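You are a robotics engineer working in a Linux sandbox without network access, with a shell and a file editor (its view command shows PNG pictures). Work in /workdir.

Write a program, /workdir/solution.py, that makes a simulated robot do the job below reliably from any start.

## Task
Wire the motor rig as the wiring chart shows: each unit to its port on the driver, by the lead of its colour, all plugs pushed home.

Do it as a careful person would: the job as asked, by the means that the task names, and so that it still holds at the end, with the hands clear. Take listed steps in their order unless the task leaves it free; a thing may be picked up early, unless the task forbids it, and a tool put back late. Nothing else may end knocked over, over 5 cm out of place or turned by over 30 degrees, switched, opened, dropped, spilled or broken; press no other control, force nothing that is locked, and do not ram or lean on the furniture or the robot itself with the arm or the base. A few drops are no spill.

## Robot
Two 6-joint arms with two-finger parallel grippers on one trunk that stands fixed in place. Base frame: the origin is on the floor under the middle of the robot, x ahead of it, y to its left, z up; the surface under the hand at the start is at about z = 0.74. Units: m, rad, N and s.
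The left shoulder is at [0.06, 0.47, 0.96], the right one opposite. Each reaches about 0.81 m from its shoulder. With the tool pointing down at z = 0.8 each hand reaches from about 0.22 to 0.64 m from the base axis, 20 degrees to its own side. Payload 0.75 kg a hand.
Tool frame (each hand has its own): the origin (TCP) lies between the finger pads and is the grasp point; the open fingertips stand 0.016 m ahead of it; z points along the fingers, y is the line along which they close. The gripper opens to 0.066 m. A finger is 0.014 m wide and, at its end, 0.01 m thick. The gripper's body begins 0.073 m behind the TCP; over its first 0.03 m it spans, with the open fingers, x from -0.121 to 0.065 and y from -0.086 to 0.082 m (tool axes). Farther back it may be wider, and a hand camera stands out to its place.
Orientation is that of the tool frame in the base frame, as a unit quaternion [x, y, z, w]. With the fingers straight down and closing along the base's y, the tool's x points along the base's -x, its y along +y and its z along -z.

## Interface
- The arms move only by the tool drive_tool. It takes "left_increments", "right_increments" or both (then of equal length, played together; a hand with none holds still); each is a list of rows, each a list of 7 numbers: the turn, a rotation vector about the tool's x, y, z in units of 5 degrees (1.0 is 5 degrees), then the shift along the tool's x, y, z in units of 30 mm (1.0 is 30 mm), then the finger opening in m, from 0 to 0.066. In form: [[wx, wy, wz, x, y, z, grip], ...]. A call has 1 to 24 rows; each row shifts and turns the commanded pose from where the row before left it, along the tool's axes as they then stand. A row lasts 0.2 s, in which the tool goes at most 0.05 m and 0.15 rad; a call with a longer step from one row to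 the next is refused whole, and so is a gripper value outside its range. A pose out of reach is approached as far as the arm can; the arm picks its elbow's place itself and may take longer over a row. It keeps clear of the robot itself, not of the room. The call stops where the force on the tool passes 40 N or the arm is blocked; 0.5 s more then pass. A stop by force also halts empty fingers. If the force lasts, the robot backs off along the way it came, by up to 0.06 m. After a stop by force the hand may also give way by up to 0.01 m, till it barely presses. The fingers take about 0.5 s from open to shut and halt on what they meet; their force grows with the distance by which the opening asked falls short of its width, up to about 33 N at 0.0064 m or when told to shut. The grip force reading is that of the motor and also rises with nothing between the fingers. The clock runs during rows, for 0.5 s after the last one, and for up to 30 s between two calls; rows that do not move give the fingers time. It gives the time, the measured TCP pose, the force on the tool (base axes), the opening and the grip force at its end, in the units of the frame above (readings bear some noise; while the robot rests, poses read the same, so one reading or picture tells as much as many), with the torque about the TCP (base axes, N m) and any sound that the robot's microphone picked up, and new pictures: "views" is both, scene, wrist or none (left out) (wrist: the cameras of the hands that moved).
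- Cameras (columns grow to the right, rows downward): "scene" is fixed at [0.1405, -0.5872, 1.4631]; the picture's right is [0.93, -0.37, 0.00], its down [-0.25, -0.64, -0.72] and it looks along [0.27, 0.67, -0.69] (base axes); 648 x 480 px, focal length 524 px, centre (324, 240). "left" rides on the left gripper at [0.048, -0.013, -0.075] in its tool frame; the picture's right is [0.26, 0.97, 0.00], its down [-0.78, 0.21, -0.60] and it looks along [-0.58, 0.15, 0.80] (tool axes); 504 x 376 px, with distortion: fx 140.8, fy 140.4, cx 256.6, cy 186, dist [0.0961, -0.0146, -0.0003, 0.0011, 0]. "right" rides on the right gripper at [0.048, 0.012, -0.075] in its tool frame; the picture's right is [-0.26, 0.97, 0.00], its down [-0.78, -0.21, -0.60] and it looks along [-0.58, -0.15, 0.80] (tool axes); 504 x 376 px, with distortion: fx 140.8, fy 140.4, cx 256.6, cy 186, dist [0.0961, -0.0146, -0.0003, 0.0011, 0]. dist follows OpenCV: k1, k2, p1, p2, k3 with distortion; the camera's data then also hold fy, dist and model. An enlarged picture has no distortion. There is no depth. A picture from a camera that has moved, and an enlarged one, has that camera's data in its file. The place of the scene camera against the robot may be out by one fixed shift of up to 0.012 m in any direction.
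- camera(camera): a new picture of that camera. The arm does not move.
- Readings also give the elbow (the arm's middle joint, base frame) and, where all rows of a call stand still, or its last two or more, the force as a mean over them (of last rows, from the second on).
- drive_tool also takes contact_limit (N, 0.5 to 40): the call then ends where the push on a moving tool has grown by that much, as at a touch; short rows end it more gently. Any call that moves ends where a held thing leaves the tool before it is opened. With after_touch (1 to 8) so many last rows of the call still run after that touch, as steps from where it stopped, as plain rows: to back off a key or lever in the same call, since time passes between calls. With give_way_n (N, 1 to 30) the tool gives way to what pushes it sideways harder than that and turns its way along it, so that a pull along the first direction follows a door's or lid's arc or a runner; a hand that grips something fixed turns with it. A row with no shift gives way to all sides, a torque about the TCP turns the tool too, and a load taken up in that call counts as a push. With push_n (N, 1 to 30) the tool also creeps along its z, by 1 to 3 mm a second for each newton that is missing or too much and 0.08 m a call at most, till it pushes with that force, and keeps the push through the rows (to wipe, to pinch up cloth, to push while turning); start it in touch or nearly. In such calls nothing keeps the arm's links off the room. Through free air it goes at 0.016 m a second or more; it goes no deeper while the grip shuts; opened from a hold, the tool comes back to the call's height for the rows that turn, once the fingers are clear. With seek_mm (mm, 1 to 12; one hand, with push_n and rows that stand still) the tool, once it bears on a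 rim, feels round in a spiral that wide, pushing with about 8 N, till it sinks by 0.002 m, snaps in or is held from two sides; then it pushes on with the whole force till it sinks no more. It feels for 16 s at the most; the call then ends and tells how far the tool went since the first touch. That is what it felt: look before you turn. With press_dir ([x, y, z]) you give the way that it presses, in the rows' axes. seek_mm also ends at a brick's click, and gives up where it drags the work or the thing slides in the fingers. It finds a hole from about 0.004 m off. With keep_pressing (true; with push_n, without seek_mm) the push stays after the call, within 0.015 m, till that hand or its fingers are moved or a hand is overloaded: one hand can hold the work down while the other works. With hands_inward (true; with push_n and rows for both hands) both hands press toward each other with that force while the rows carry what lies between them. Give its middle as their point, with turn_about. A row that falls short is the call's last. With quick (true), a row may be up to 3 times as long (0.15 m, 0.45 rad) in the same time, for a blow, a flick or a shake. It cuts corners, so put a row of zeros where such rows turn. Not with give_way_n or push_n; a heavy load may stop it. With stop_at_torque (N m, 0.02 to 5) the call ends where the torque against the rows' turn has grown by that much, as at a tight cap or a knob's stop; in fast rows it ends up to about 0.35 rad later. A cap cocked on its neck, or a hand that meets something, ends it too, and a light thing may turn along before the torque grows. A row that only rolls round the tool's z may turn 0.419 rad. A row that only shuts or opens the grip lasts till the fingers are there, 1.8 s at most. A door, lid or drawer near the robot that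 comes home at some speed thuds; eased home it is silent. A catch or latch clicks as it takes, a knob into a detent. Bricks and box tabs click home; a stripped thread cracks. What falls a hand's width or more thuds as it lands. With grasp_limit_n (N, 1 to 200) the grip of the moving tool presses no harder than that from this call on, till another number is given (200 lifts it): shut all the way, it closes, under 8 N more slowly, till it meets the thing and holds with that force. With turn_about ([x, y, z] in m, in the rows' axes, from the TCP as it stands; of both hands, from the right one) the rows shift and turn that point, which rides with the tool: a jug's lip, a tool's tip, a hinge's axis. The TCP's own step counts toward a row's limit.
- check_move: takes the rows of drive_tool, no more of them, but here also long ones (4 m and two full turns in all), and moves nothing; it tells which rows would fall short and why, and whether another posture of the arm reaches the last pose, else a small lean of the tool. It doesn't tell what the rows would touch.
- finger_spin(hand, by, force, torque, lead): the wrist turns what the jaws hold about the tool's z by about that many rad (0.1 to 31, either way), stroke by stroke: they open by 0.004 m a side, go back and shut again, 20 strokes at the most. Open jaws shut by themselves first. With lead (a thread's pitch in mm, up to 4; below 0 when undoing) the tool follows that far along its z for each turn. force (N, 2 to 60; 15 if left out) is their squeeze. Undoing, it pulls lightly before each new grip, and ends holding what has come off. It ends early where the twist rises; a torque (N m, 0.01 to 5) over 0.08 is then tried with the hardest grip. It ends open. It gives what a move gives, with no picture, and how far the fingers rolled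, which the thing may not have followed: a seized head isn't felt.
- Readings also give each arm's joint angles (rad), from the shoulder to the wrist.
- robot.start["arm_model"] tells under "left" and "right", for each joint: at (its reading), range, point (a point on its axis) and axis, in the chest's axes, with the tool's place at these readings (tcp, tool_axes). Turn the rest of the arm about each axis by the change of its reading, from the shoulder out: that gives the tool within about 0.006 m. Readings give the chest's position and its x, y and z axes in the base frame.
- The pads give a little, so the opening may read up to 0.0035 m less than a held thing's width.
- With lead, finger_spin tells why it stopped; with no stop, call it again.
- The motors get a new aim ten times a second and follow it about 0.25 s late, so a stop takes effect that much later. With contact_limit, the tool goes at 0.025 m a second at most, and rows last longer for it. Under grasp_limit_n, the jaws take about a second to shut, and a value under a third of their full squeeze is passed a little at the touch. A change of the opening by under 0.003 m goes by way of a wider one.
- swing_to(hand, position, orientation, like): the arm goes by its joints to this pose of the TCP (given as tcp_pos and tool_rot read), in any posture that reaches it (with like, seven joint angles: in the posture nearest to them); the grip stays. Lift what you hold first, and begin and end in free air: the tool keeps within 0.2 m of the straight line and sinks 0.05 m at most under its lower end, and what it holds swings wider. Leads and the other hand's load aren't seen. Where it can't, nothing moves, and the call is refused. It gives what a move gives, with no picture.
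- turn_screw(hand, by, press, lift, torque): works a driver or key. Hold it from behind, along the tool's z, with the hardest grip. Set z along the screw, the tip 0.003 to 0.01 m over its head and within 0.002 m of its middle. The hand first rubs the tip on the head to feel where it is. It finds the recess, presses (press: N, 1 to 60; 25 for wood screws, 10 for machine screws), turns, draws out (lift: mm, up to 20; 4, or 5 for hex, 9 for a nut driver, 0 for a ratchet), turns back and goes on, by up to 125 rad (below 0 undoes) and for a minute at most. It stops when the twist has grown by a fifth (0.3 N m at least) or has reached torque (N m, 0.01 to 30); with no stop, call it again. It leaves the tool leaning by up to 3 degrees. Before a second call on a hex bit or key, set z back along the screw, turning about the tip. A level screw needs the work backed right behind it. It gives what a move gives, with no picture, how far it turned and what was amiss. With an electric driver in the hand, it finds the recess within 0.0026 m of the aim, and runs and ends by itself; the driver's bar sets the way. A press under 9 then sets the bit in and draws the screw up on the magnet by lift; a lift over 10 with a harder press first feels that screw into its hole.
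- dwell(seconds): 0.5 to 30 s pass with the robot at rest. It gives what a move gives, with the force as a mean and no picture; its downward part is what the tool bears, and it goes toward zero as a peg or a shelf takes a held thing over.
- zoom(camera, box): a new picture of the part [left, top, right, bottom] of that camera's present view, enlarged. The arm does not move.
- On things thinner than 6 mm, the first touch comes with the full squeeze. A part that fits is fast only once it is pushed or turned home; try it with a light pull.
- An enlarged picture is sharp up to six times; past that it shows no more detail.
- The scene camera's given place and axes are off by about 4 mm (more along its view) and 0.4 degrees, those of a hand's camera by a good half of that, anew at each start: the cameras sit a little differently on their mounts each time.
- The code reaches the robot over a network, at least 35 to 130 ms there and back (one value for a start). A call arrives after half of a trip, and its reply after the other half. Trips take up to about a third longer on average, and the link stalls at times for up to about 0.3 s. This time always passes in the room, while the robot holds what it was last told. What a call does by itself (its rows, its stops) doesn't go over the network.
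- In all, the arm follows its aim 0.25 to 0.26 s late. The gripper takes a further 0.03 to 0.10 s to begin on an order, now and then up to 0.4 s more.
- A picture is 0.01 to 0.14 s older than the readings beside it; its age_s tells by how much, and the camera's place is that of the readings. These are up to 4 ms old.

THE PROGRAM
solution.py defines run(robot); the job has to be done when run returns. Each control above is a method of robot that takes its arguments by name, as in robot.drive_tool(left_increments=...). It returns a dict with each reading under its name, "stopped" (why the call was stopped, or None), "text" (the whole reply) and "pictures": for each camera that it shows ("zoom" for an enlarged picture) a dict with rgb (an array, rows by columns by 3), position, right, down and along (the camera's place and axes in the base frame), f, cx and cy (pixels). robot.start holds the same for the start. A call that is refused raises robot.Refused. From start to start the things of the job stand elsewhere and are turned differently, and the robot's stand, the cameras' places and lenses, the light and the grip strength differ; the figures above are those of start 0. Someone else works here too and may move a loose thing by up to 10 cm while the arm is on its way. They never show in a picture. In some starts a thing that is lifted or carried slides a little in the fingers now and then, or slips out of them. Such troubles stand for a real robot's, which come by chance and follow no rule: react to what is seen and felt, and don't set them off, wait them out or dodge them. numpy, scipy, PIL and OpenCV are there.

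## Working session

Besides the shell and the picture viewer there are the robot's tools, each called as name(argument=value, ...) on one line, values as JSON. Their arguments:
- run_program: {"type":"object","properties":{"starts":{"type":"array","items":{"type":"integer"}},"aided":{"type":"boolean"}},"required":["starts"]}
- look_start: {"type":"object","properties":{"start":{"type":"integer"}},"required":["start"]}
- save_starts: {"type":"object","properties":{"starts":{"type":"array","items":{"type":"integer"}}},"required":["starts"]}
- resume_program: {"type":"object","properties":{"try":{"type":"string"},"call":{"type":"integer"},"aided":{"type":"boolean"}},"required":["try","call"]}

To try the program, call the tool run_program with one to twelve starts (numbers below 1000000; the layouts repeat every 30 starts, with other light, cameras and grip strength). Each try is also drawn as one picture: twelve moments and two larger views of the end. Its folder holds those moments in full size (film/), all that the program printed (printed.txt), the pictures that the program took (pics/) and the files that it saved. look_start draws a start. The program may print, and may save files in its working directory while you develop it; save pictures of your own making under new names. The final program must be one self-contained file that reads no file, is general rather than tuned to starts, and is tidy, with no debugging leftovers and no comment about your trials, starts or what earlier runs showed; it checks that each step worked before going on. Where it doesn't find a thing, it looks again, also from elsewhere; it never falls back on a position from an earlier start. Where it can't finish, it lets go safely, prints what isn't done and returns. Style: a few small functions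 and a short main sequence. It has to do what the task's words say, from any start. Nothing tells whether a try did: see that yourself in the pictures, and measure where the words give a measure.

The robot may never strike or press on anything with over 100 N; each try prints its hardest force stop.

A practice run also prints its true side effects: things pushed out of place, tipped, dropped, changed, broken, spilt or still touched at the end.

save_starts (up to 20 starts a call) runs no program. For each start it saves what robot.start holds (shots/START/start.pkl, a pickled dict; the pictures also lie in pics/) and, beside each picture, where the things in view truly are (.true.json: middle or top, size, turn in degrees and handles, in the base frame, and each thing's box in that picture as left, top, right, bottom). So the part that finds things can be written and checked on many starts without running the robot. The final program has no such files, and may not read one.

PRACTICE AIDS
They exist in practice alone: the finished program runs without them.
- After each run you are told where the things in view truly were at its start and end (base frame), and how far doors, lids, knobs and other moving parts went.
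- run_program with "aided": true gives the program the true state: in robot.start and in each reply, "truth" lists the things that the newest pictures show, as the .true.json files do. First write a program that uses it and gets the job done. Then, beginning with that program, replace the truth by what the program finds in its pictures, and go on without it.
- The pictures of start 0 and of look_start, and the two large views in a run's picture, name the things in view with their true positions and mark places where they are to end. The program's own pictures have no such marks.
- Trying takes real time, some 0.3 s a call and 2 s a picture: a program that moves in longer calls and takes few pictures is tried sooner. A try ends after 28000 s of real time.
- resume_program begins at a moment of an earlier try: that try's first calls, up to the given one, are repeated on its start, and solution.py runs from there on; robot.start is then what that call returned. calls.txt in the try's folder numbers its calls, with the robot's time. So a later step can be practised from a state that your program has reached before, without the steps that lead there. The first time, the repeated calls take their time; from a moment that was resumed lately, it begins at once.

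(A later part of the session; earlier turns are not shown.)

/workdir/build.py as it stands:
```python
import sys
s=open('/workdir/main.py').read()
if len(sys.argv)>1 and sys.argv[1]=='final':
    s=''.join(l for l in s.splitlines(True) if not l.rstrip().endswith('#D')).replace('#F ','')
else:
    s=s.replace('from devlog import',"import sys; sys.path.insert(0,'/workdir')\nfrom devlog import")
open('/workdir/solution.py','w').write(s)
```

```bash
cd /workdir && sed -n 960,1517p main.py
```

```text
    if short() > 0.006:
        raise Setback("something is under the fingers")
    if short() > 0.0008 or hand.force[2] > 4:
        hand.relax()
    hand.fingers(0, squeeze)
    log("  shut", hand.opening, mm(short()), hand.force)  #D


def let_go(hand):
    hand.held = None
    hand.fingers(AJAR)
    hand.move(shifted(hand.tool(), [-0.008, 0, 0.045]), 0.012, rest=2)


def pick(hand, plug, T):
    """Takes a plug off the bench. If the grip is not clean, it goes back where it was."""
    take(hand, T)
    hand.held = gripped(hand.tool(), plug.pose)
    hand.move(backed(T, 0.03), 0.012, rest=2)
    try:
        in_hand(hand, plug.colour)
    except Setback:
        hand.held = None
        hand.move(shifted(T, 0.002 * Z), 0.012, touching=True)
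        raise
    hand.move(backed(T, 0.09), 0.02, rest=0)


def pull(hand, T, end):
    """Draws a plug over the bench by its cord. Stops at a tug that could take another plug from its socket."""
    take(hand, T, 4)
    hand.move(shifted(nudge(T, 0.12 * offset(T, end)), 0.016 * Z), 0.01, rest=0)
    hand.move(shifted(end, 0.016 * Z), 0.007, rest=0, contact_limit=8)
    hand.move(shifted(end, 0.005 * Z), 0.01, touching=True)
    log("  pulled", hand.opening)  #D
    let_go(hand)


def laying(grip, spot):
    """The tool's pose that lays the plug in the fingers down at this spot."""
    tilt = np.arctan(grip[2, 0] / -grip[0, 0])
    kept = np.clip(tilt, -30 * DEG, 36 * DEG)
    R = leaning(kept, heading(spot) + np.pi * (grip[0, 0] > 0))
    T = pose(R, spot[:3, 3] - R @ grip[:3, 3] + (0.001 + 0.02 * abs(np.sin(tilt - kept))) * Z)
    T[2, 3] = max(T[2, 3], 0.001 + 0.016 * np.cos(kept))
    return T


def put_down(hand, T):
    hand.rise(0.09)
    hand.go(shifted(T, 0.07 * Z))
    hand.move(shifted(T, 0.012 * Z), 0.02)
    hand.move(T, 0.006, touching=True)
    let_go(hand)


def look_at_face(hand, name):
    """Corrects the arm's model by the marks on both sides of a socket."""
    for side in (1, -1):
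        hand.register(hand.look(SOCKETS[name] + lattice([0], (-32 * side, 115 * side), (-38, 30))), least=1)


def pin_error(hand, name):
    """Where the pin's tip is, from the socket's mouth."""
    return carry(hand.tool() @ hand.held, TIP) - SOCKETS[name]


def line_up(hand, colour, name, roll):
    """Brings the pin to just before the socket, always from behind so that the joints' friction stays the same."""
    for attempt in range(3):
        for gap in (0.024, 0.016, 0.011, 0.007, 0.0035):
            hand.move(holding(hand.held, seat(name) - (PIN + gap) * X, roll), 0.012)
            if gap == 0.016:
                in_hand(hand, colour)
        log("  lined up", name, mm(pin_error(hand, name)))  #D
        if norm(pin_error(hand, name)[1:]) < 0.0013 + 0.0005 * attempt:
            return
    raise Setback(f"the pin does not come to rest before socket {name}")


def push_home(hand, name, roll):
    """Pushes the plug along its axis, harder by steps, till its shoulder meets the face. Tells if the pin went in."""
    depth = pin_error(hand, name)[0]
    for force in (2, 6, 10, 13, 16, 19, 22):
        hand.move(holding(hand.held, seat(name) + min(depth + 0.004 - PIN, 0.002) * X, roll), 0.002, touching=True, push=force)
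        before, depth = depth, pin_error(hand, name)[0]
        log("  push", force, mm(pin_error(hand, name)), hand.force)  #D
        if depth - before < 0.0005 and (depth > PIN - 0.0015 and force > 12 or depth < 0.0025 and force > 9):
            break
    hand.relax()
    return depth > 0.004


def insert(hand, colour, name):
    """Carries the plug to a socket, pushes it home and lets go."""
    for _ in range(3):
        roll = roll_for(hand, hand.held, name)
        if roll is None:
            break
        hand.go(holding(hand.held, seat(name) + [-0.025, 0, 0.05], roll), 0.005)
        look_at_face(hand, name)
        in_hand(hand, colour)
        line_up(hand, colour, name, roll)
        if push_home(hand, name, roll):
            return let_go(hand)
        hand.move(holding(hand.held, seat(name) - (PIN + 0.015) * X, roll), 0.005, touching=True)
        in_hand(hand, colour)
    raise Setback(f"the {colour} plug does not go into socket {name}")


def standing_out(hand, colour, name):
    """Looks at a socket. Gives how far its plug is from home: infinite if none is seen there."""
    def prior(T):
        return np.r_[(carry(T, SHOULDER * X) - SOCKETS[name])[1:] / 0.0001, T[1:3, 0] / 0.02]

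    view = hand.look(seat(name) + lattice((-40, 25), (-30, 30)))
    T, share = fit_plug(view, pose(p=seat(name)), colour, prior, lattice(range(-10, 2), (-1, 0, 1)), lattice([0], [0]))
    hue = view.sample(carry(T, lattice(range(-10, 11, 2), (-3, 0, 3))), view.colours[colour]).mean()
    log("  seated", colour, name, desc(T), round(share, 2), round(hue, 2))  #D
    DEV.mark(view, T)  #D
    return seat(name)[0] - T[0, 3] if share + 0.5 * hue > 0.8 or hue > 0.7 else np.inf


def take_from_socket(hand, colour, name, out):
    """Grips a plug that stands so far out of its socket. Gives the hand's roll about it."""
    grip, roll = grip_in_socket(hand, name)
    plug = pose(p=seat(name) - out * X)
    take(hand, holding(grip, plug[:3, 3], roll))
    hand.held = gripped(hand.tool(), plug)
    in_hand(hand, colour)
    return roll


def make_sure(hand, colour, name):
    """Looks at a socket from close by, and pushes again on a plug that stands out. Gives what each look showed."""
    outs = []
    for leeway in (0.0002, 0.0008, np.inf):
        look_at_face(hand, name)
        outs.append(standing_out(hand, colour, name))
        if not leeway < outs[-1] < np.inf or not grip_in_socket(hand, name):
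            return outs
        with suppress(Setback):
            push_home(hand, name, take_from_socket(hand, colour, name, outs[-1]))
        let_go(hand)


def draw_out(hand, colour, name):
    """Unplugs a lead, lifts all of it off the bench and brings it down again stretched out."""
    try:
        take_from_socket(hand, colour, name, 0)
        hand.move(shifted(hand.tool(), -0.03 * X), 0.002, touching=True, push=-10)
        if pin_error(hand, name)[0] > -0.005:
            raise Setback(f"the {colour} plug does not come out of socket {name}")
    except Setback:
        let_go(hand)
        raise
    hand.move(shifted(hand.tool(), 0.15 * Z), 0.012, rest=0)
    for y, z in ((0.24, 0.4), (0.04, 0.12)):
        hand.move(pose(leaning(25 * DEG), [-0.15, hand.middle() + y * hand.side, z]), 0.012, rest=2)


# ---------------------------------------------------------------- the job

class Job:
    """What is wanted, what is done and what has been tried."""

    def __init__(self, hands, chart):
        self.hands, self.wanted, self.wired, self.bench = hands, chart, [], Bench()
        self.tried, self.efforts, self.unsure, self.sweeps, self.idle = [], Counter(), [], 0, 0

    def open_sockets(self, colour):
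        return [name for name, c in self.wanted.items() if c == colour and name not in self.wired]

    def use(self, hand):
        for other in self.hands:
            if other is not hand:
                other.park()
        hand.rise()

    def nearer(self, y):
        return self.hands[int(y < self.hands[0].middle())]

    def note(self, view):
        self.bench.note(view, {colour: len(self.open_sockets(colour)) for colour in TINTS}, self.wired)

    def survey(self, hand, y, x, z, tilt):
        """Looks down on the stretch of the bench around y, from as near to it as the hand gets."""
        self.use(hand)
        hand.grip = WIDE
        y = hand.middle() + hand.side * np.clip((y - hand.middle()) * hand.side, -0.04, 0.3)
        poses = [pose(leaning((tilt + more) * DEG), [x, y, z]) for more in (0, -8, 8, -16, 16)]
        hand.go(max(poses, key=hand.reaches), 0.03)
        view = hand.look(y * Y + np.r_[lattice([1000 * x - 130 + 2 * tilt], (-140, 140)), lattice([0], (-170, 170), [70])])
        hand.register(view)
        view.wood = hand.wood = bench_colour(view)
        self.note(view)

    def sweep(self):
        """Looks over the whole bench, each time from other places."""
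        for y in np.array([0.28, 0.1, -0.1, -0.28]) + (0, 0.04, -0.04)[self.sweeps % 3]:
            self.survey(self.nearer(y), y, *OUTLOOKS[self.sweeps % 4])
        self.sweeps += 1

    def span(self, colour):
        return sorted(SOCKETS[name][1] for name, c in self.wanted.items() if c == colour)

    def loops(self):
        """The spans of the leads that are wired at both ends."""
        return [self.span(colour) for colour in TINTS if not self.open_sockets(colour)]

    def traps(self, colour, other):
        """What the loop of one lead will cost each loose plug of another, if these take the sockets that suit them."""
        return min(([hooking([self.span(colour)], plug.pose, name, 0.035) for plug, name in zip(self.bench.loose[other], names)]
                    for names in permutations(self.open_sockets(other))), key=sum)

    def turn_costs(self):
        """For each lead, what trapped plugs will cost if it is wired next and the rest in their best order."""
        colours = [colour for colour in TINTS if self.open_sockets(colour)]
        harm = {pair: sum(min(cost, 3 + cost / 6) for cost in self.traps(*pair)) for pair in permutations(colours, 2)}
        totals = [(sum(map(harm.get, combinations(order, 2))), order[0]) for order in permutations(colours)]
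        return [(min(total for total, first in totals if first == colour) if len(self.open_sockets(colour)) == 2 else -10, colour)
                for colour in colours]

    def has_slack(self, colour, place, length=0):
        """Whether a point of a lead, so far from its free plug, may go to this place."""
        return all(norm(place - SOCKETS[name]) + length < SLACK for name in self.wired if self.wanted[name] == colour)

    def upset(self, plug, name):
        """What speaks against taking a plug to this socket: the loops that it or its twin will hook.
        Besides, a first plug had best go far from its twin, and not across it."""
        cost, y = hooking(self.loops(), plug.pose, name), SOCKETS[name][1]
        twins = [other.pose for other in self.bench.loose[plug.colour] if other is not plug]
        for twin, last in zip(twins, set(self.open_sockets(plug.colour)) - {name}):
            cost += 1.5 * ((plug.pose[1, 3] - twin[1, 3]) * (y - twin[1, 3]) < 0) + max(2 - 10 * abs(y - twin[1, 3]), 0)
            cost += hooking(self.loops(), twin, last) / 2
        return cost

    def direct(self, plug, twists=(0, -20, 20)):
        """The ways to take a plug straight to a socket."""
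        for hand in self.hands:
            for cost, T, grip in grasps(hand, plug.pose, self.wired, (25, 31, 19, 16), twists):
                for name in self.open_sockets(plug.colour):
                    roll = roll_for(hand, grip, name)
                    if roll is not None:
                        more = self.upset(plug, name) + 6 * abs(roll) + hand.strain(holding(grip, seat(name)))
                        yield Way(cost + more, hand, plug, plug.pose, T, name)

    def spot_cost(self, colour, spot):
        """What speaks against leaving a plug at this spot. One that may have to wait keeps clear of loops to come."""
        names = self.open_sockets(colour)
        spans = [self.span(other) for other in TINTS if other != colour] if len(names) == 2 else self.loops()
        crowding = np.mean([self.bench.crowding(shifted(spot, d * Y), colour, own=False) for d in (-0.007, 0.007)])
        beside = any(0.005 < norm(plug.pose[:3, 3] - spot[:3, 3]) < 0.03 for plug in self.bench.loose[colour])
        return crowding + 3 * beside + abs(heading(spot)) + max(hooking(spans, spot, name, 0.035) for name in names)

    def handy(self, colour, spot):
        """Whether a plug that is left at about this spot can be wired from there."""
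        margins = (shifted(nudge(spot, np.r_[0, 0, 0, 0, 0, s * 0.25]), 0.01 * X) for s in (1, -1))
        return all(any(self.direct(Plug(colour, 1, T), [0])) for T in margins)

    def free_spot(self, hand, grip, colour, y):
        """The tool's pose that lays a plug at a clear spot from which a hand can wire it, or None.
        A lead's first plug stays near y, its second goes towards its socket."""
        names = self.open_sockets(colour)
        y = SOCKETS[names[0]][1] if len(names) == 1 else y
        spots = [pose(turn(yaw * DEG * Z), place) for place in lattice(range(-190, -99, 30), range(-280, 281, 20), [6])
                 for yaw in (0, -25, 25) if self.has_slack(colour, place, 0.03)]
        for spot in sorted(spots, key=lambda spot: self.spot_cost(colour, spot) + 4 * abs(spot[1, 3] - y)):
            T = laying(grip, spot)
            if risk(T, self.wired) == 0 and hand.reaches(T) and self.handy(colour, spot):
                return T

    def relays(self, plug):
        """The ways to take a plug only to lay it down at a better spot."""
        hook = max(hooking(self.loops(), plug.pose, name) for name in self.open_sockets(plug.colour))
        for hand in self.hands:
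            found = sorted(grasps(hand, plug.pose, self.wired, (25, 12, 0), (0, -30, 30, 150, 180, 210)), key=lambda g: g[0])
            for cost, T, grip in found[:2]:
                if self.free_spot(hand, grip, plug.colour, plug.pose[1, 3]) is not None:
                    yield Way(cost + hook, hand, plug, plug.pose, T)

    def pulls(self, plug, cord, again):
        """The ways to draw a plug out by one of these pieces of its cord."""
        def fenced(P):
            return 6 * any(inside_loop(span, P) > -0.01 for span in self.loops())

        holds = [(cost + self.bench.crowding(point, plug.colour, 0.013) + 15 * length + fenced(point[:3, 3]), hand, point, T, length)
                 for length, point in cord for hand in self.hands
                 for cost, T, _ in grasps(hand, point, self.wired, (8,), (0, 180))]
        for cost, hand, point, T, length in sorted(holds, key=lambda hold: hold[0] + again(hold[1], hold[3]))[:4]:
            ends = []
            for place in point[:3, 3] * [0, 1, 1] + lattice(range(-250, -129, 20), range(-120, 121, 20)):
                way, (dx, dy, _) = place - point[:3, 3], plug.pose[:3, 3] - place
                drawn = way @ point[:3, 0] < 0.3 * norm(way) and np.hypot(dx, dy) > length + 0.035
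                if drawn and abs(place[1]) < 0.305 and self.has_slack(plug.colour, place, length - 0.07):
                    end = pose(turn(np.arctan2(dy, dx) * Z), place)
                    spot = end @ pose(p=length * X)
                    # the plug should come clear of the rig and face it, and the lead keep away from the bench's ends
                    excess = np.maximum([spot[0, 3] + 0.09, abs(heading(spot)) - 0.6, abs(place[1]) - 0.26], 0)
                    more = self.spot_cost(plug.colour, spot) / 2 + 8 * norm(way) + excess @ [100, 2, 20]
                    ends.append((more + fenced(place - np.outer([0, 0.3, 0.6], way)), end @ inv(point) @ T))
            for more, end in sorted(ends, key=lambda end: end[0]):
                if norm(offset(T, end)[3:]) < 1.7 and risk(end, self.wired) == 0 and hand.reaches(end):
                    yield Way(cost + more, hand, plug, point, T, None, end)
                    break

    def kind(self, way):
        """What ways have in common that would only repeat each other."""
        return tuple(self.open_sockets(way.plug.colour)), way.hand.name, way.socket is None, way.end is None

    def ways(self, plug, wiring=True):
        """What can be done to wire a plug, or else just to move it. Each kind of way grows dearer as it is repeated."""
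        def again(hand, T):
            """A grip that was tried before or lands on another plug is dearer, one that the hand is ready for is cheaper."""
            gaps = [offset(T, old) for old in self.tried]
            cost = sum(2.5 + 2 * (norm(gap[3:]) < 0.08) for gap in gaps if norm(gap[:3]) < 0.015)
            return cost + 6 * self.bench.strikes(T, plug) - 2 * hand.hovers_over(T)

        crowding, ways = self.bench.crowding(plug.pose, plug.colour) + 10 * max(0.5 - plug.sure, 0), []
        kinds = [(crowding, self.direct(plug)), (crowding + 3.5, self.relays(plug)),
                 (4, self.pulls(plug, self.bench.trace(plug), again)), (9, self.pulls(plug, self.bench.pieces(plug), again))]
        for least, found in sorted(kinds[not wiring:] if plug.sure else kinds[3:], key=lambda kind: kind[0]):
            if all(way.cost > least + 1 for way in ways):
                ways += [way._replace(cost=least + way.cost + again(way.hand, way.grasp) + 0.7 * self.efforts[self.kind(way)])
                         for way in found]
        return ways

    def plugs(self, colour):
        """The loose plugs of a colour. One that many sweeps have not shown is taken to be hidden by the rig's face."""
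        if self.bench.loose[colour] or self.idle < 5:
            return self.bench.loose[colour]
        across = np.average(Bench.places[..., 1], weights=self.bench.own[colour] + 1e-9)
        return [Plug(colour, 0, pose(p=[-0.02, across, PLUG_Z]))]

    def choose(self):
        """The colour of the lead to work on next, or None."""
        least, best = np.inf, None
        for base, colour in sorted(self.turn_costs()):
            cost = base + min((way.cost for plug in self.plugs(colour) if base < least for way in self.ways(plug)), default=np.inf)
            if cost < least:
                least, best = cost, colour
        DEV.choose(self, best)  #D
        return best

    def clearings(self, colour):
        """The ways worth taking to move other plugs from where the loop of this lead would trap them."""
        for other in TINTS:
            if other != colour and len(self.open_sockets(colour)) == 2:
                for plug, harm in zip(self.bench.loose[other], self.traps(colour, other)):
                    if harm > 2.5 and plug.sure > 0.5:
                        yield from (way for way in self.ways(plug, False) if way.cost < harm + 4)

    def plan(self, colour):
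        """The next thing to do towards wiring this lead, or None."""
        ways = list(self.clearings(colour)) or [way for plug in self.plugs(colour) for way in self.ways(plug)]
        DEV.plan(self, min(ways, key=lambda way: way.cost, default=None), colour)  #D
        return min(ways, key=lambda way: way.cost, default=None)

    def approach(self, way, colour):
        """Goes to look from close by, till the best way is the one that the hand is ready for. Gives that way."""
        for _ in range(3):
            self.use(way.hand)
            way.hand.grip = opening_for(way.grasp, way.grip_at)
            way.hand.move(backed(way.grasp, 0.085), rest=0)
            way.hand.go(backed(way.grasp, HOVER))
            self.note(way.hand.look(carry(way.grip_at, lattice((-80, 50), (-55, 55)))))
            old, way = way, self.plan(colour)
            if not way or way.hand.hovers_over(way.grasp):
                break
        self.tried.append((way or old).grasp)
        if not way or not way.hand.hovers_over(way.grasp):
            raise Setback(f"the {old.plug.colour} plug is not to be had where it was seen")
        way.hand.grip = opening_for(way.grasp, way.grip_at)
        return way

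    def carry_out(self, way):
        hand, colour, self.idle = way.hand, way.plug.colour, 0
        self.efforts[self.kind(way)] += 1
        if way.end is not None:
            return pull(hand, way.grasp, way.end)
        pick(hand, way.plug, way.grasp)
        self.bench.loose[colour] = [plug for plug in self.bench.loose[colour] if plug is not way.plug]
        if way.socket:
            self.unsure = [way.socket]
            insert(hand, colour, way.socket)
            if make_sure(hand, colour, way.socket)[-1] < np.inf:
                self.wired, self.unsure = self.wired + [way.socket], []

    def empty(self, hand, colour):
        """Lays down what the hand holds, at a clear spot if it reaches one."""
        with suppress(Setback):
            if hand.held is not None and hand.opening > 0.002:
                T = self.free_spot(hand, hand.held, colour, hand.tool()[1, 3])
                log("  lay aside", None if T is None else desc(T @ hand.held))  #D
                if T is not None:
                    put_down(hand, T)
        if hand.grip == 0:
            let_go(hand)

    def step(self):
        """Wires one plug, or brings it to where it can be wired from. Searches if there is none to be had."""
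        colour = self.choose()
        stuck = [name for name in self.wired if self.open_sockets(self.wanted[name]) and self.stuck(self.wanted[name])]
        if stuck:
            self.start_over(stuck[0])
        elif colour:
            self.handle(self.plan(colour), colour)
        else:
            self.idle += 1
            if self.idle % 4 == 2:
                self.inspect(SOCKETS)
            self.sweep()

    def handle(self, way, colour):
        """Tries a way towards wiring this lead, and looks at what has come of it."""
        try:
            way = self.approach(way, colour)
            self.carry_out(way)
        except Setback as setback:
            log("SETBACK", setback)  #D
            print("Setback:", setback)
        colour = way.plug.colour
        self.empty(way.hand, colour)
        left_at = way.hand.tool()[:2, 3]
        self.inspect(self.unsure + self.wired * any(hand.heard_pop for hand in self.hands))
        places = [plug.pose[1, 3] for plug in self.bench.loose[colour]] + [left_at[1]] * (way.socket not in self.wired)
        for outlook in OUTLOOKS[:1 + (left_at[0] < -0.21)]:
            self.survey(way.hand, np.mean(places or [(way.grasp[1, 3] + left_at[1]) / 2]), *outlook)
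        if len(self.bench.loose[colour]) < len(self.open_sockets(colour)):
            self.sweep()

    def stuck(self, colour):
        """Whether the second plug of a lead has long been searched for, or worked on, in vain."""
        return self.idle > 4 or sum(n for kind, n in self.efforts.items() if kind[0] == tuple(self.open_sockets(colour))) > 8

    def start_over(self, name):
        """Draws a lead's other plug from where it is caught or hidden, by the plug in this socket."""
        log("START OVER", name)  #D
        self.idle, self.efforts, self.unsure = 0, Counter(), [name]
        hand = self.visit(name)
        look_at_face(hand, name)
        self.wired.remove(name)
        with suppress(Setback):
            draw_out(hand, self.wanted[name], name)
        self.empty(hand, self.wanted[name])
        self.inspect(self.wired + [name])
        self.sweep()

    def visit(self, name):
        """Brings a hand before a socket, ready to grip the plug in it. Gives that hand."""
        for hand in [self.nearer(SOCKETS[name][1])] + self.hands:
            if grip_in_socket(hand, name):
                grip, roll = grip_in_socket(hand, name)
                self.use(hand)
                hand.grip = AJAR
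                hand.go(holding(grip, seat(name) + [-0.012, 0, 0.05], roll))
                return hand
        raise Setback(f"socket {name} is out of reach")

    def inspect(self, names):
        """Looks at these sockets from close by and pushes on any plug that stands out. Gives the most that one did."""
        worst = 0
        for name in [name for name in SOCKETS if name in names]:
            outs = make_sure(self.visit(name), self.wanted[name], name)
            self.wired = [other for other in self.wired if other != name] + [name] * bool(outs[-1] < np.inf)
            worst = max(worst, *outs)
        self.unsure = []
        for hand in self.hands:
            hand.heard_pop = False
        return worst

    def unwired(self):
        return [name for name in self.wanted if name not in self.wired]

    def work(self):
        """Goes on till an inspection finds every plug home, or nothing more can be done. Tells which it was."""
        for _ in range(90):
            DEV.checkpoint(self)  #D
            try:
                if self.unwired():
                    self.step()
                elif self.inspect(SOCKETS) < (0.0012 if self.idle else 0.0005):
                    return True
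                elif not self.unwired():
                    self.idle += 1
            except Setback as setback:
                log("SETBACK outer", setback)  #D
                print("Setback:", setback)
            if self.idle > 10:
                break
        return False


def find_rig(hand):
    """Finds the rig by the word on the driver, then settles the arm's model from nearer."""
    for tilt, x, y, z in ((45, 0.35, 0.08, 0.98), (35, 0.36, 0.03, 1.0), (50, 0.38, 0.15, 0.95), (30, 0.32, 0.1, 1.04)):
        hand.go(inv(hand.rig()) @ pose(leaning(tilt * DEG), [x, y * hand.side, z]), 0.02)
        view = hand.look(lattice((-110, 110), (-270, 350), [40]))
        found, guess = find_driver(view), hand.fix.copy()
        ray = carry(found, DRIVER_WORD) - view.T[:3, 3]
        hand.fix[12:14] += (view.T[:3, 3] + ray * (TOP_Z - view.T[2, 3]) / ray[2] - DRIVER_WORD)[:2]
        view.T = inv(found) @ view.T
        if hand.register(view, (0.012, 0.012, 0.005, 0.002), 5):
            break
        hand.fix = guess
    else:
        raise Setback(f"the {hand.name} camera does not find the rig")
    for tilt, x, y, z in ((45, -0.12, 0.07, 0.16), (25, -0.07, 0.12, 0.13)):
        y = hand.middle() + y * hand.side
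        hand.go(pose(leaning(tilt * DEG), [x, y, z]))
        for side in (1, -1):
            hand.register(hand.look(y * Y + lattice([0], (-30 * side, 170 * side), (0, 80))))
    log("rig", hand.name, hand.fix[12:].round(4), dg(hand.fix[:6]), mm(hand.fix[6:9]), dg(hand.fix[9:12]))  #D
    hand.park()


def read_chart(hands):
    """The lead's colour that the wiring chart gives for each socket."""
    names = [name for name in SOCKETS if not name.isdigit()]
    for (x, z), hand in product(((-0.15, 0.39), (-0.1, 0.41), (-0.14, 0.33)), hands):
        hand.go(pose(leaning(60 * DEG), [x, hand.middle() + 0.06 * hand.side, z]), 0.02)
        view = hand.look(lattice([118], (-220, 220), (110, 340)))
        hand.park()
        units, colours, ports = (read_column(view, *column) for column in (
            (names, 136, 150, 17), (list(TINTS), -17, 120, 14), ("123456", -148, 48, 23)))
        if units and colours and ports:
            return dict(zip(units + ports, colours + colours))
    raise Setback("the chart cannot be read")


def prepare(hands):
    """Finds the rig with both hands, reads the chart and looks over the bench."""
    for hand in hands:
        hand.park()
    for hand in hands:
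        find_rig(hand)
    job = Job(hands, read_chart(hands))
    job.sweep()
    return job


def run(robot):
    robot = DEV.begin(robot)  #D
    hands = [Hand(robot, "left"), Hand(robot, "right")]
    try:
        job = DEV.resume(robot) or prepare(hands)  #D
        hands = job.hands  #D
        #F job = prepare(hands)
        if job.work():
            print("All twelve plugs are home.")
        else:
            print("Not done: the last check has not passed. Sockets without their plug:", job.unwired())
    except Setback as setback:
        print("Not done, nothing is wired:", setback)
    for hand in hands:
        with suppress(Setback):
            hand.park()
run = DEV.wrap(run)  #D
```

```bash
cd /workdir && python3 build.py && python3 lint.py; cp main.py main_023.py
```

```text
unused top []
unused attr {'moment', 'time'}
1519 lines; longest [129, 130, 131, 133, 183] over 120: 24
```

run_program(starts=[71,81,76,74,78,87,88,89,84,77,83,75])

```text
start 71: the program ran to its end; ended at 2423 s after 1184 calls; force stops 1, the hardest at 45 N; side effects: none; picture: runs/023_start71/film.png
truly, at the start (base frame, m): red lead middle [0.35, 0.143, 0.743]; red plug middle [0.461, 0.132, 0.746], turned -106.0 degrees; red plug middle [0.448, 0.09, 0.746], turned -107.0 degrees; yellow lead middle [0.345, -0.194, 0.743]; yellow plug middle [0.443, -0.143, 0.746], turned -74.0 degrees; yellow plug middle [0.455, -0.185, 0.746], turned -74.0 degrees; blue lead middle [0.307, 0.184, 0.743]; blue plug middle [0.405, 0.238, 0.746], turned -73.0 degrees; blue plug middle [0.417, 0.196, 0.746], turned -74.0 degrees; orange lead middle [0.273, -0.34, 0.744]; orange plug middle [0.369, -0.279, 0.746], turned -70.0 degrees; orange plug middle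 [0.383, -0.336, 0.746], turned -74.0 degrees; white lead middle [0.331, 0.066, 0.743]; white plug middle [0.434, 0.026, 0.746], turned -122.0 degrees; white plug middle [0.411, -0.011, 0.746], turned -122.0 degrees; green lead middle [0.34, -0.281, 0.743]
truly, at the end (base frame, m): red lead middle [0.413, 0.121, 0.764]; red plug middle [0.505, 0.229, 0.785], turned -88.0 degrees; red plug middle [0.506, 0.02, 0.785], turned -91.0 degrees; yellow lead middle [0.433, 0.049, 0.771]; yellow plug middle [0.506, -0.06, 0.785], turned -90.0 degrees; yellow plug middle [0.506, 0.16, 0.785], turned -90.0 degrees; blue lead middle [0.409, 0.036, 0.769]; blue plug middle [0.506, -0.02, 0.785], turned -90.0 degrees; blue plug middle [0.506, 0.09, 0.785], turned -90.0 degrees; orange lead middle [0.402, -0.194, 0.763]; orange plug middle [0.506, -0.14, 0.785], turned -90.0 degrees; orange plug middle [0.506, -0.25, 0.785], turned -90.0 degrees; white lead middle [0.416, -0.212, 0.772]; white plug middle [0.506, -0.32, 0.785], turned 90.0 degrees; white plug middle [0.506, -0.1, 0.785], turned 90.0 degrees; green lead middle [0.413, -0.283, 0.766]
Setback: the blue plug is not seen in the fingers
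Setback: the left arm was stopped
Setback: something is under the fingers
Setback: something is under the fingers
Setback: something is under the fingers
Setback: something is under the fingers
Setback: something is under the fingers
Setback: something is under the fingers
Setback: something is under the fingers
Setback: something is under the fingers
Setback: something is under the fingers
Setback: something is under the fingers
Setback: the right arm was stopped
Setback: something is under the fingers
Setback: something is under the fingers
Setback: the right arm was stopped
All twelve plugs are home.
real 3284 setbacks 16

start 81: the program ran to its end; ended at 828 s after 587 calls; force stops 0; side effects: none; picture: runs/023_start81/film.png
truly, at the start (base frame, m): red lead middle [0.26, 0.143, 0.745]; red plug middle [0.345, 0.213, 0.746], turned -66.0 degrees; red plug middle [0.367, 0.174, 0.746], turned -61.0 degrees; yellow lead middle [0.275, 0.027, 0.743]; yellow plug middle [0.384, 0.009, 0.746], turned -111.0 degrees; yellow plug middle [0.369, -0.033, 0.746], turned -111.0 degrees; blue lead middle [0.256, 0.261, 0.743]; blue plug middle [0.349, 0.322, 0.746], turned -68.0 degrees; blue plug middle [0.365, 0.281, 0.746], turned -68.0 degrees; orange lead middle [0.246, -0.286, 0.743]; orange plug middle [0.355, -0.264, 0.746], turned -90.0 degrees; orange plug middle [0.355, -0.308, 0.746], turned -90.0 degrees; white lead middle [0.237, 0.124, 0.743]; white plug middle [0.343, 0.094, 0.746], turned -117.0 degrees; white plug middle [0.324, 0.054, 0.746], turned -114.0 degrees; green lead middle [0.234, -0.124, 0.743]
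truly, at the end (base frame, m): red lead middle [0.417, 0.168, 0.783]; red plug middle [0.455, 0.327, 0.785], turned -82.0 degrees; red plug middle [0.455, 0.118, 0.785], turned -84.0 degrees; yellow lead middle [0.41, 0.13, 0.775]; yellow plug middle [0.456, 0.26, 0.785], turned -90.0 degrees; yellow plug middle [0.456, 0.04, 0.785], turned -90.0 degrees; blue lead middle [0.36, 0.135, 0.767]; blue plug middle [0.456, 0.08, 0.785], turned -90.0 degrees; blue plug middle [0.456, 0.19, 0.785], turned -90.0 degrees; orange lead middle [0.359, -0.097, 0.769]; orange plug middle [0.456, -0.15, 0.785], turned -90.0 degrees; orange plug middle [0.456, -0.04, 0.785], turned -90.0 degrees; white lead middle [0.42, -0.062, 0.787]; white plug middle [0.456, -0.219, 0.785], turned -93.0 degrees; white plug middle [0.456, 0.001, 0.785], turned -92.0 degrees; green lead middle [0.364, -0.185, 0.764]
All twelve plugs are home.
real 1841 setbacks 0

start 76: the program ran to its end; ended at 1202 s after 816 calls; force stops 0; side effects: none; picture: runs/023_start76/film.png
truly, at the start (base frame, m): red lead middle [0.351, 0.102, 0.743]; red plug middle [0.457, 0.07, 0.746], turned -118.0 degrees; red plug middle [0.436, 0.031, 0.746], turned -118.0 degrees; yellow lead middle [0.289, -0.141, 0.743]; yellow plug middle [0.4, -0.139, 0.746], turned -100.0 degrees; yellow plug middle [0.392, -0.182, 0.746], turned -99.0 degrees; blue lead middle [0.284, 0.142, 0.744]; blue plug middle [0.39, 0.175, 0.746], turned -85.0 degrees; blue plug middle [0.395, 0.131, 0.746], turned -88.0 degrees; orange lead middle [0.353, -0.454, 0.743]; orange plug middle [0.442, -0.388, 0.746], turned -65.0 degrees; orange plug middle [0.461, -0.428, 0.746], turned -65.0 degrees; white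 lead middle [0.309, -0.112, 0.744]; white plug middle [0.398, -0.047, 0.746], turned -65.0 degrees; white plug middle [0.416, -0.087, 0.746], turned -65.0 degrees; green lead middle [0.376, -0.215, 0.743]
truly, at the end (base frame, m): red lead middle [0.433, 0.075, 0.765]; red plug middle [0.506, -0.03, 0.785], turned -90.0 degrees; red plug middle [0.506, 0.18, 0.785], turned -90.0 degrees; yellow lead middle [0.465, 0.015, 0.785]; yellow plug middle [0.506, 0.11, 0.785], turned -90.0 degrees; yellow plug middle [0.506, -0.11, 0.785], turned -90.0 degrees; blue lead middle [0.467, -0.057, 0.768]; blue plug middle [0.506, -0.07, 0.785], turned -91.0 degrees; blue plug middle [0.506, 0.04, 0.785], turned -90.0 degrees; orange lead middle [0.411, -0.249, 0.762]; orange plug middle [0.506, -0.3, 0.785], turned -90.0 degrees; orange plug middle [0.506, -0.19, 0.785], turned -90.0 degrees; white lead middle [0.417, -0.246, 0.77]; white plug middle [0.506, -0.15, 0.785], turned -90.0 degrees; white plug middle [0.505, -0.369, 0.785], turned -94.0 degrees; green lead middle [0.466, -0.326, 0.765]
Setback: the yellow plug is not to be had where it was seen
All twelve plugs are home.
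real 2265 setbacks 1

start 74: the program ran to its end; ended at 1076 s after 698 calls; force stops 0; side effects: none; picture: runs/023_start74/film.png
truly, at the start (base frame, m): red lead middle [0.361, 0.105, 0.744]; red plug middle [0.459, 0.146, 0.746], turned -86.0 degrees; red plug middle [0.476, 0.104, 0.746], turned -79.0 degrees; yellow lead middle [0.31, -0.051, 0.743]; yellow plug middle [0.417, -0.083, 0.746], turned -118.0 degrees; yellow plug middle [0.396, -0.122, 0.746], turned -118.0 degrees; blue lead middle [0.35, 0.216, 0.743]; blue plug middle [0.448, 0.268, 0.746], turned -74.0 degrees; blue plug middle [0.461, 0.226, 0.746], turned -74.0 degrees; orange lead middle [0.351, -0.362, 0.743]; orange plug middle [0.432, -0.287, 0.746], turned -59.0 degrees; orange plug middle [0.455, -0.324, 0.746], turned -59.0 degrees; white lead middle [0.332, 0.069, 0.743]; white plug middle [0.44, 0.046, 0.746], turned -109.0 degrees; white plug middle [0.422, 0.006, 0.746], turned -114.0 degrees; green lead middle [0.252, -0.211, 0.743]
truly, at the end (base frame, m): red lead middle [0.419, 0.156, 0.765]; red plug middle [0.506, 0.279, 0.785], turned -88.0 degrees; red plug middle [0.506, 0.07, 0.785], turned -90.0 degrees; yellow lead middle [0.416, 0.098, 0.764]; yellow plug middle [0.506, 0.209, 0.785], turned -89.0 degrees; yellow plug middle [0.506, -0.01, 0.785], turned -90.0 degrees; blue lead middle [0.408, 0.087, 0.765]; blue plug middle [0.506, 0.03, 0.785], turned -91.0 degrees; blue plug middle [0.506, 0.14, 0.785], turned -90.0 degrees; orange lead middle [0.403, -0.145, 0.761]; orange plug middle [0.506, -0.09, 0.785], turned -90.0 degrees; orange plug middle [0.506, -0.2, 0.785], turned -90.0 degrees; white lead middle [0.418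, -0.149, 0.766]; white plug middle [0.506, -0.05, 0.785], turned -91.0 degrees; white plug middle [0.506, -0.27, 0.785], turned -90.0 degrees; green lead middle [0.415, -0.234, 0.765]
All twelve plugs are home.
real 2079 setbacks 0

start 78: the program ran to its end; ended at 721 s after 561 calls; force stops 0; side effects: none; picture: runs/023_start78/film.png
truly, at the start (base frame, m): red lead middle [0.345, 0.147, 0.743]; red plug middle [0.449, 0.186, 0.746], turned -81.0 degrees; red plug middle [0.456, 0.143, 0.746], turned -81.0 degrees; yellow lead middle [0.348, -0.082, 0.743]; yellow plug middle [0.453, -0.048, 0.746], turned -83.0 degrees; yellow plug middle [0.458, -0.091, 0.746], turned -83.0 degrees; blue lead middle [0.259, 0.211, 0.743]; blue plug middle [0.367, 0.235, 0.746], turned -89.0 degrees; blue plug middle [0.368, 0.191, 0.746], turned -89.0 degrees; orange lead middle [0.233, -0.25, 0.743]; orange plug middle [0.344, -0.261, 0.746], turned -112.0 degrees; orange plug middle [0.328, -0.307, 0.746], turned -105.0 degrees; white lead middle [0.318, 0.011, 0.743]; white plug middle [0.419, 0.055, 0.746], turned -78.0 degrees; white plug middle [0.429, 0.012, 0.746], turned -78.0 degrees; green lead middle [0.298, -0.221, 0.743]
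truly, at the end (base frame, m): red lead middle [0.414, 0.175, 0.764]; red plug middle [0.506, 0.28, 0.785], turned -90.0 degrees; red plug middle [0.506, 0.07, 0.785], turned -90.0 degrees; yellow lead middle [0.434, 0.098, 0.778]; yellow plug middle [0.506, 0.21, 0.785], turned 90.0 degrees; yellow plug middle [0.506, -0.01, 0.785], turned 89.0 degrees; blue lead middle [0.405, 0.084, 0.76]; blue plug middle [0.506, 0.14, 0.785], turned -90.0 degrees; blue plug middle [0.506, 0.03, 0.785], turned -90.0 degrees; orange lead middle [0.402, -0.144, 0.765]; orange plug middle [0.506, -0.09, 0.785], turned -90.0 degrees; orange plug middle [0.506, -0.2, 0.785], turned -90.0 degrees; white lead middle [0.416, -0.16, 0.764]; white plug middle [0.506, -0.05, 0.785], turned -91.0 degrees; white plug middle [0.506, -0.27, 0.785], turned -90.0 degrees; green lead middle [0.415, -0.235, 0.764]
All twelve plugs are home.
real 1482 setbacks 0

start 87: the program ran to its end; ended at 661 s after 509 calls; force stops 0; side effects: none; picture: runs/023_start87/film.png
truly, at the start (base frame, m): red lead middle [0.27, 0.227, 0.743]; red plug middle [0.381, 0.217, 0.746], turned -106.0 degrees; red plug middle [0.368, 0.175, 0.746], turned -106.0 degrees; yellow lead middle [0.31, -0.106, 0.743]; yellow plug middle [0.403, -0.045, 0.746], turned -68.0 degrees; yellow plug middle [0.419, -0.086, 0.746], turned -68.0 degrees; blue lead middle [0.258, 0.295, 0.743]; blue plug middle [0.366, 0.318, 0.746], turned -89.0 degrees; blue plug middle [0.367, 0.274, 0.746], turned -89.0 degrees; orange lead middle [0.33, -0.243, 0.745]; orange plug middle [0.438, -0.263, 0.746], turned -109.0 degrees; orange plug middle [0.424, -0.303, 0.746], turned -118.0 degrees; white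 lead middle [0.289, 0.018, 0.743]; white plug middle [0.383, 0.077, 0.746], turned -69.0 degrees; white plug middle [0.398, 0.035, 0.746], turned -69.0 degrees; green lead middle [0.346, -0.256, 0.743]
truly, at the end (base frame, m): red lead middle [0.414, 0.225, 0.763]; red plug middle [0.506, 0.33, 0.785], turned -89.0 degrees; red plug middle [0.506, 0.12, 0.785], turned -90.0 degrees; yellow lead middle [0.416, 0.149, 0.765]; yellow plug middle [0.506, 0.26, 0.785], turned -89.0 degrees; yellow plug middle [0.506, 0.04, 0.785], turned -90.0 degrees; blue lead middle [0.41, 0.136, 0.765]; blue plug middle [0.506, 0.08, 0.785], turned -90.0 degrees; blue plug middle [0.506, 0.19, 0.785], turned -91.0 degrees; orange lead middle [0.402, -0.097, 0.762]; orange plug middle [0.506, -0.04, 0.785], turned -90.0 degrees; orange plug middle [0.506, -0.15, 0.785], turned -90.0 degrees; white lead middle [0.415, -0.11, 0.769]; white plug middle [0.506, 0.0, 0.785], turned -90.0 degrees; white plug middle [0.506, -0.22, 0.785], turned -90.0 degrees; green lead middle [0.414, -0.184, 0.765]
All twelve plugs are home.
real 1393 setbacks 0

start 88: the program ran to its end; ended at 804 s after 598 calls; force stops 0; side effects: none; picture: runs/023_start88/film.png
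truly, at the start (base frame, m): red lead middle [0.276, 0.06, 0.743]; red plug middle [0.38, 0.098, 0.746], turned -81.0 degrees; red plug middle [0.387, 0.054, 0.746], turned -81.0 degrees; yellow lead middle [0.3, -0.138, 0.743]; yellow plug middle [0.412, -0.137, 0.746], turned -97.0 degrees; yellow plug middle [0.402, -0.18, 0.746], turned -107.0 degrees; blue lead middle [0.306, 0.209, 0.743]; blue plug middle [0.413, 0.237, 0.746], turned -87.0 degrees; blue plug middle [0.416, 0.193, 0.746], turned -87.0 degrees; orange lead middle [0.224, -0.365, 0.742]; orange plug middle [0.318, -0.306, 0.746], turned -70.0 degrees; orange plug middle [0.334, -0.347, 0.746], turned -70.0 degrees; white lead middle [0.31, -0.062, 0.743]; white plug middle [0.418, -0.033, 0.746], turned -85.0 degrees; white plug middle [0.418, -0.076, 0.746], turned -91.0 degrees; green lead middle [0.344, -0.228, 0.743]
truly, at the end (base frame, m): red lead middle [0.414, 0.125, 0.762]; red plug middle [0.506, 0.23, 0.785], turned -89.0 degrees; red plug middle [0.506, 0.02, 0.785], turned -90.0 degrees; yellow lead middle [0.47, 0.075, 0.777]; yellow plug middle [0.506, -0.06, 0.785], turned -90.0 degrees; yellow plug middle [0.506, 0.16, 0.785], turned -90.0 degrees; blue lead middle [0.426, 0.012, 0.767]; blue plug middle [0.506, 0.09, 0.785], turned -90.0 degrees; blue plug middle [0.506, -0.02, 0.785], turned -90.0 degrees; orange lead middle [0.402, -0.194, 0.765]; orange plug middle [0.506, -0.14, 0.785], turned -90.0 degrees; orange plug middle [0.506, -0.25, 0.785], turned -90.0 degrees; white lead middle [0.416, -0.21, 0.765]; white plug middle [0.506, -0.1, 0.785], turned -90.0 degrees; white plug middle [0.506, -0.32, 0.785], turned -90.0 degrees; green lead middle [0.415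, -0.284, 0.764]
All twelve plugs are home.
real 1636 setbacks 0

start 89: the program ran to its end; ended at 846 s after 575 calls; force stops 0; side effects: none; picture: runs/023_start89/film.png
truly, at the start (base frame, m): red lead middle [0.305, 0.146, 0.743]; red plug middle [0.411, 0.149, 0.746], turned -104.0 degrees; red plug middle [0.411, 0.101, 0.746], turned -106.0 degrees; yellow lead middle [0.316, -0.035, 0.743]; yellow plug middle [0.425, -0.056, 0.746], turned -112.0 degrees; yellow plug middle [0.408, -0.096, 0.746], turned -112.0 degrees; blue lead middle [0.364, 0.175, 0.743]; blue plug middle [0.456, 0.237, 0.746], turned -72.0 degrees; blue plug middle [0.473, 0.195, 0.746], turned -66.0 degrees; orange lead middle [0.259, -0.348, 0.743]; orange plug middle [0.357, -0.296, 0.746], turned -73.0 degrees; orange plug middle [0.369, -0.338, 0.746], turned -73.0 degrees; white lead middle [0.365, 0.067, 0.743]; white plug middle [0.475, 0.079, 0.746], turned -95.0 degrees; white plug middle [0.471, 0.035, 0.746], turned -95.0 degrees; green lead middle [0.276, -0.118, 0.743]
truly, at the end (base frame, m): red lead middle [0.419, 0.169, 0.768]; red plug middle [0.506, 0.07, 0.785], turned 91.0 degrees; red plug middle [0.506, 0.28, 0.785], turned -90.0 degrees; yellow lead middle [0.415, 0.1, 0.769]; yellow plug middle [0.506, 0.21, 0.785], turned -90.0 degrees; yellow plug middle [0.506, -0.01, 0.786], turned -90.0 degrees; blue lead middle [0.403, 0.086, 0.761]; blue plug middle [0.506, 0.14, 0.785], turned -90.0 degrees; blue plug middle [0.506, 0.03, 0.785], turned -90.0 degrees; orange lead middle [0.402, -0.145, 0.765]; orange plug middle [0.506, -0.09, 0.785], turned -90.0 degrees; orange plug middle [0.506, -0.2, 0.785], turned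 -90.0 degrees; white lead middle [0.417, -0.16, 0.764]; white plug middle [0.506, -0.05, 0.785], turned -90.0 degrees; white plug middle [0.506, -0.27, 0.785], turned -90.0 degrees; green lead middle [0.415, -0.235, 0.764]
All twelve plugs are home.
real 1735 setbacks 0

start 84: the program ran to its end; ended at 820 s after 587 calls; force stops 0; side effects: none; picture: runs/023_start84/film.png
truly, at the start (base frame, m): red lead middle [0.291, 0.1, 0.743]; red plug middle [0.389, 0.154, 0.746], turned -73.0 degrees; red plug middle [0.402, 0.112, 0.746], turned -73.0 degrees; yellow lead middle [0.295, -0.068, 0.743]; yellow plug middle [0.405, -0.087, 0.746], turned -111.0 degrees; yellow plug middle [0.389, -0.128, 0.746], turned -111.0 degrees; blue lead middle [0.334, 0.207, 0.743]; blue plug middle [0.44, 0.242, 0.746], turned -83.0 degrees; blue plug middle [0.445, 0.199, 0.746], turned -83.0 degrees; orange lead middle [0.322, -0.279, 0.743]; orange plug middle [0.429, -0.306, 0.746], turned -116.0 degrees; orange plug middle [0.41, -0.346, 0.746], turned -116.0 degrees; white lead middle [0.286, 0.014, 0.743]; white plug middle [0.397, 0.015, 0.746], turned -101.0 degrees; white plug middle [0.388, -0.028, 0.746], turned -101.0 degrees; green lead middle [0.293, -0.142, 0.743]
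truly, at the end (base frame, m): red lead middle [0.414, 0.174, 0.766]; red plug middle [0.506, 0.28, 0.785], turned -90.0 degrees; red plug middle [0.506, 0.07, 0.786], turned -90.0 degrees; yellow lead middle [0.414, 0.1, 0.769]; yellow plug middle [0.506, 0.21, 0.785], turned -90.0 degrees; yellow plug middle [0.506, -0.01, 0.785], turned -90.0 degrees; blue lead middle [0.402, 0.085, 0.763]; blue plug middle [0.506, 0.14, 0.785], turned -90.0 degrees; blue plug middle [0.506, 0.03, 0.785], turned -90.0 degrees; orange lead middle [0.402, -0.145, 0.763]; orange plug middle [0.506, -0.09, 0.785], turned -90.0 degrees; orange plug middle [0.506, -0.2, 0.785], turned -91.0 degrees; white lead middle [0.415, -0.159, 0.769]; white plug middle [0.506, -0.05, 0.785], turned -90.0 degrees; white plug middle [0.506, -0.27, 0.785], turned -90.0 degrees; green lead middle [0.413, -0.234, 0.769]
All twelve plugs are home.
real 1649 setbacks 0

start 77: the program ran to its end; ended at 1032 s after 680 calls; force stops 0; side effects: none; picture: runs/023_start77/film.png
truly, at the start (base frame, m): red lead middle [0.233, 0.061, 0.742]; red plug middle [0.329, 0.116, 0.746], turned -71.0 degrees; red plug middle [0.343, 0.075, 0.746], turned -71.0 degrees; yellow lead middle [0.303, -0.014, 0.743]; yellow plug middle [0.411, -0.04, 0.746], turned -115.0 degrees; yellow plug middle [0.393, -0.08, 0.746], turned -115.0 degrees; blue lead middle [0.359, 0.155, 0.743]; blue plug middle [0.456, 0.208, 0.746], turned -70.0 degrees; blue plug middle [0.471, 0.167, 0.746], turned -70.0 degrees; orange lead middle [0.313, -0.352, 0.743]; orange plug middle [0.415, -0.31, 0.746], turned -80.0 degrees; orange plug middle [0.423, -0.354, 0.746], turned -80.0 degrees; white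 lead middle [0.362, 0.079, 0.745]; white plug middle [0.471, 0.102, 0.746], turned -94.0 degrees; white plug middle [0.468, 0.058, 0.746], turned -94.0 degrees; green lead middle [0.332, -0.209, 0.743]
truly, at the end (base frame, m): red lead middle [0.412, 0.176, 0.767]; red plug middle [0.506, 0.28, 0.785], turned -89.0 degrees; red plug middle [0.506, 0.071, 0.786], turned -92.0 degrees; yellow lead middle [0.415, 0.099, 0.769]; yellow plug middle [0.506, 0.21, 0.785], turned -90.0 degrees; yellow plug middle [0.506, -0.01, 0.785], turned -89.0 degrees; blue lead middle [0.402, 0.09, 0.763]; blue plug middle [0.506, 0.14, 0.785], turned -90.0 degrees; blue plug middle [0.506, 0.03, 0.785], turned -90.0 degrees; orange lead middle [0.404, -0.157, 0.763]; orange plug middle [0.506, -0.09, 0.785], turned -90.0 degrees; orange plug middle [0.506, -0.2, 0.785], turned -90.0 degrees; white lead middle [0.422, -0.155, 0.774]; white plug middle [0.506, -0.27, 0.785], turned -90.0 degrees; white plug middle [0.506, -0.05, 0.785], turned -90.0 degrees; green lead middle [0.414, -0.235, 0.766]
Setback: the left arm was stopped
All twelve plugs are home.
real 1945 setbacks 1

start 83: the program ran to its end; ended at 926 s after 664 calls; force stops 0; side effects: none; picture: runs/023_start83/film.png
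truly, at the start (base frame, m): red lead middle [0.237, 0.032, 0.742]; red plug middle [0.348, 0.024, 0.746], turned -106.0 degrees; red plug middle [0.336, -0.019, 0.746], turned -106.0 degrees; yellow lead middle [0.317, -0.203, 0.744]; yellow plug middle [0.424, -0.192, 0.746], turned -89.0 degrees; yellow plug middle [0.425, -0.236, 0.746], turned -89.0 degrees; blue lead middle [0.347, 0.188, 0.743]; blue plug middle [0.456, 0.166, 0.746], turned -113.0 degrees; blue plug middle [0.439, 0.126, 0.746], turned -113.0 degrees; orange lead middle [0.246, -0.425, 0.743]; orange plug middle [0.338, -0.363, 0.746], turned -68.0 degrees; orange plug middle [0.355, -0.404, 0.746], turned -68.0 degrees; white lead middle [0.369, -0.181, 0.743]; white plug middle [0.457, -0.114, 0.746], turned -64.0 degrees; white plug middle [0.476, -0.154, 0.746], turned -66.0 degrees; green lead middle [0.25, -0.301, 0.743]
truly, at the end (base frame, m): red lead middle [0.414, 0.078, 0.764]; red plug middle [0.506, 0.18, 0.785], turned -90.0 degrees; red plug middle [0.506, -0.03, 0.785], turned -90.0 degrees; yellow lead middle [0.449, 0.015, 0.774]; yellow plug middle [0.506, 0.11, 0.785], turned -89.0 degrees; yellow plug middle [0.506, -0.11, 0.785], turned -91.0 degrees; blue lead middle [0.413, -0.015, 0.762]; blue plug middle [0.506, -0.07, 0.785], turned -90.0 degrees; blue plug middle [0.506, 0.04, 0.785], turned -89.0 degrees; orange lead middle [0.471, -0.257, 0.769]; orange plug middle [0.506, -0.19, 0.785], turned -90.0 degrees; orange plug middle [0.506, -0.3, 0.785], turned -90.0 degrees; white lead middle [0.416, -0.26, 0.764]; white plug middle [0.506, -0.15, 0.785], turned -90.0 degrees; white plug middle [0.506, -0.37, 0.785], turned -90.0 degrees; green lead middle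 [0.416, -0.335, 0.762]
All twelve plugs are home.
real 1816 setbacks 0

start 75: the program ran to its end; ended at 1405 s after 809 calls; force stops 0; side effects: none; picture: runs/023_start75/film.png
truly, at the start (base frame, m): red lead middle [0.278, 0.107, 0.743]; red plug middle [0.377, 0.163, 0.746], turned -71.0 degrees; red plug middle [0.387, 0.12, 0.746], turned -74.0 degrees; yellow lead middle [0.246, -0.108, 0.744]; yellow plug middle [0.346, -0.06, 0.746], turned -74.0 degrees; yellow plug middle [0.355, -0.101, 0.746], turned -77.0 degrees; blue lead middle [0.187, 0.275, 0.742]; blue plug middle [0.296, 0.252, 0.746], turned -113.0 degrees; blue plug middle [0.278, 0.212, 0.746], turned -113.0 degrees; orange lead middle [0.149, -0.282, 0.739]; orange plug middle [0.256, -0.252, 0.746], turned -86.0 degrees; orange plug middle [0.259, -0.296, 0.746], turned -86.0 degrees; white lead middle [0.248, 0.023, 0.743]; white plug middle [0.348, 0.042, 0.746], turned -93.0 degrees; white plug middle [0.362, -0.004, 0.746], turned -100.0 degrees; green lead middle [0.263, -0.161, 0.744]
truly, at the end (base frame, m): red lead middle [0.363, 0.175, 0.765]; red plug middle [0.455, 0.28, 0.786], turned -89.0 degrees; red plug middle [0.456, 0.07, 0.785], turned -90.0 degrees; yellow lead middle [0.418, 0.048, 0.786]; yellow plug middle [0.455, -0.011, 0.785], turned -86.0 degrees; yellow plug middle [0.455, 0.208, 0.785], turned -85.0 degrees; blue lead middle [0.352, 0.088, 0.764]; blue plug middle [0.456, 0.14, 0.785], turned -90.0 degrees; blue plug middle [0.456, 0.03, 0.785], turned -90.0 degrees; orange lead middle [0.364, -0.134, 0.779]; orange plug middle [0.456, -0.2, 0.785], turned -91.0 degrees; orange plug middle [0.456, -0.09, 0.785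], turned -90.0 degrees; white lead middle [0.391, -0.161, 0.788]; white plug middle [0.456, -0.27, 0.785], turned -90.0 degrees; white plug middle [0.456, -0.05, 0.785], turned 91.0 degrees; green lead middle [0.414, -0.182, 0.783]
Setback: the left arm was stopped
All twelve plugs are home.
real 2459 setbacks 1
```

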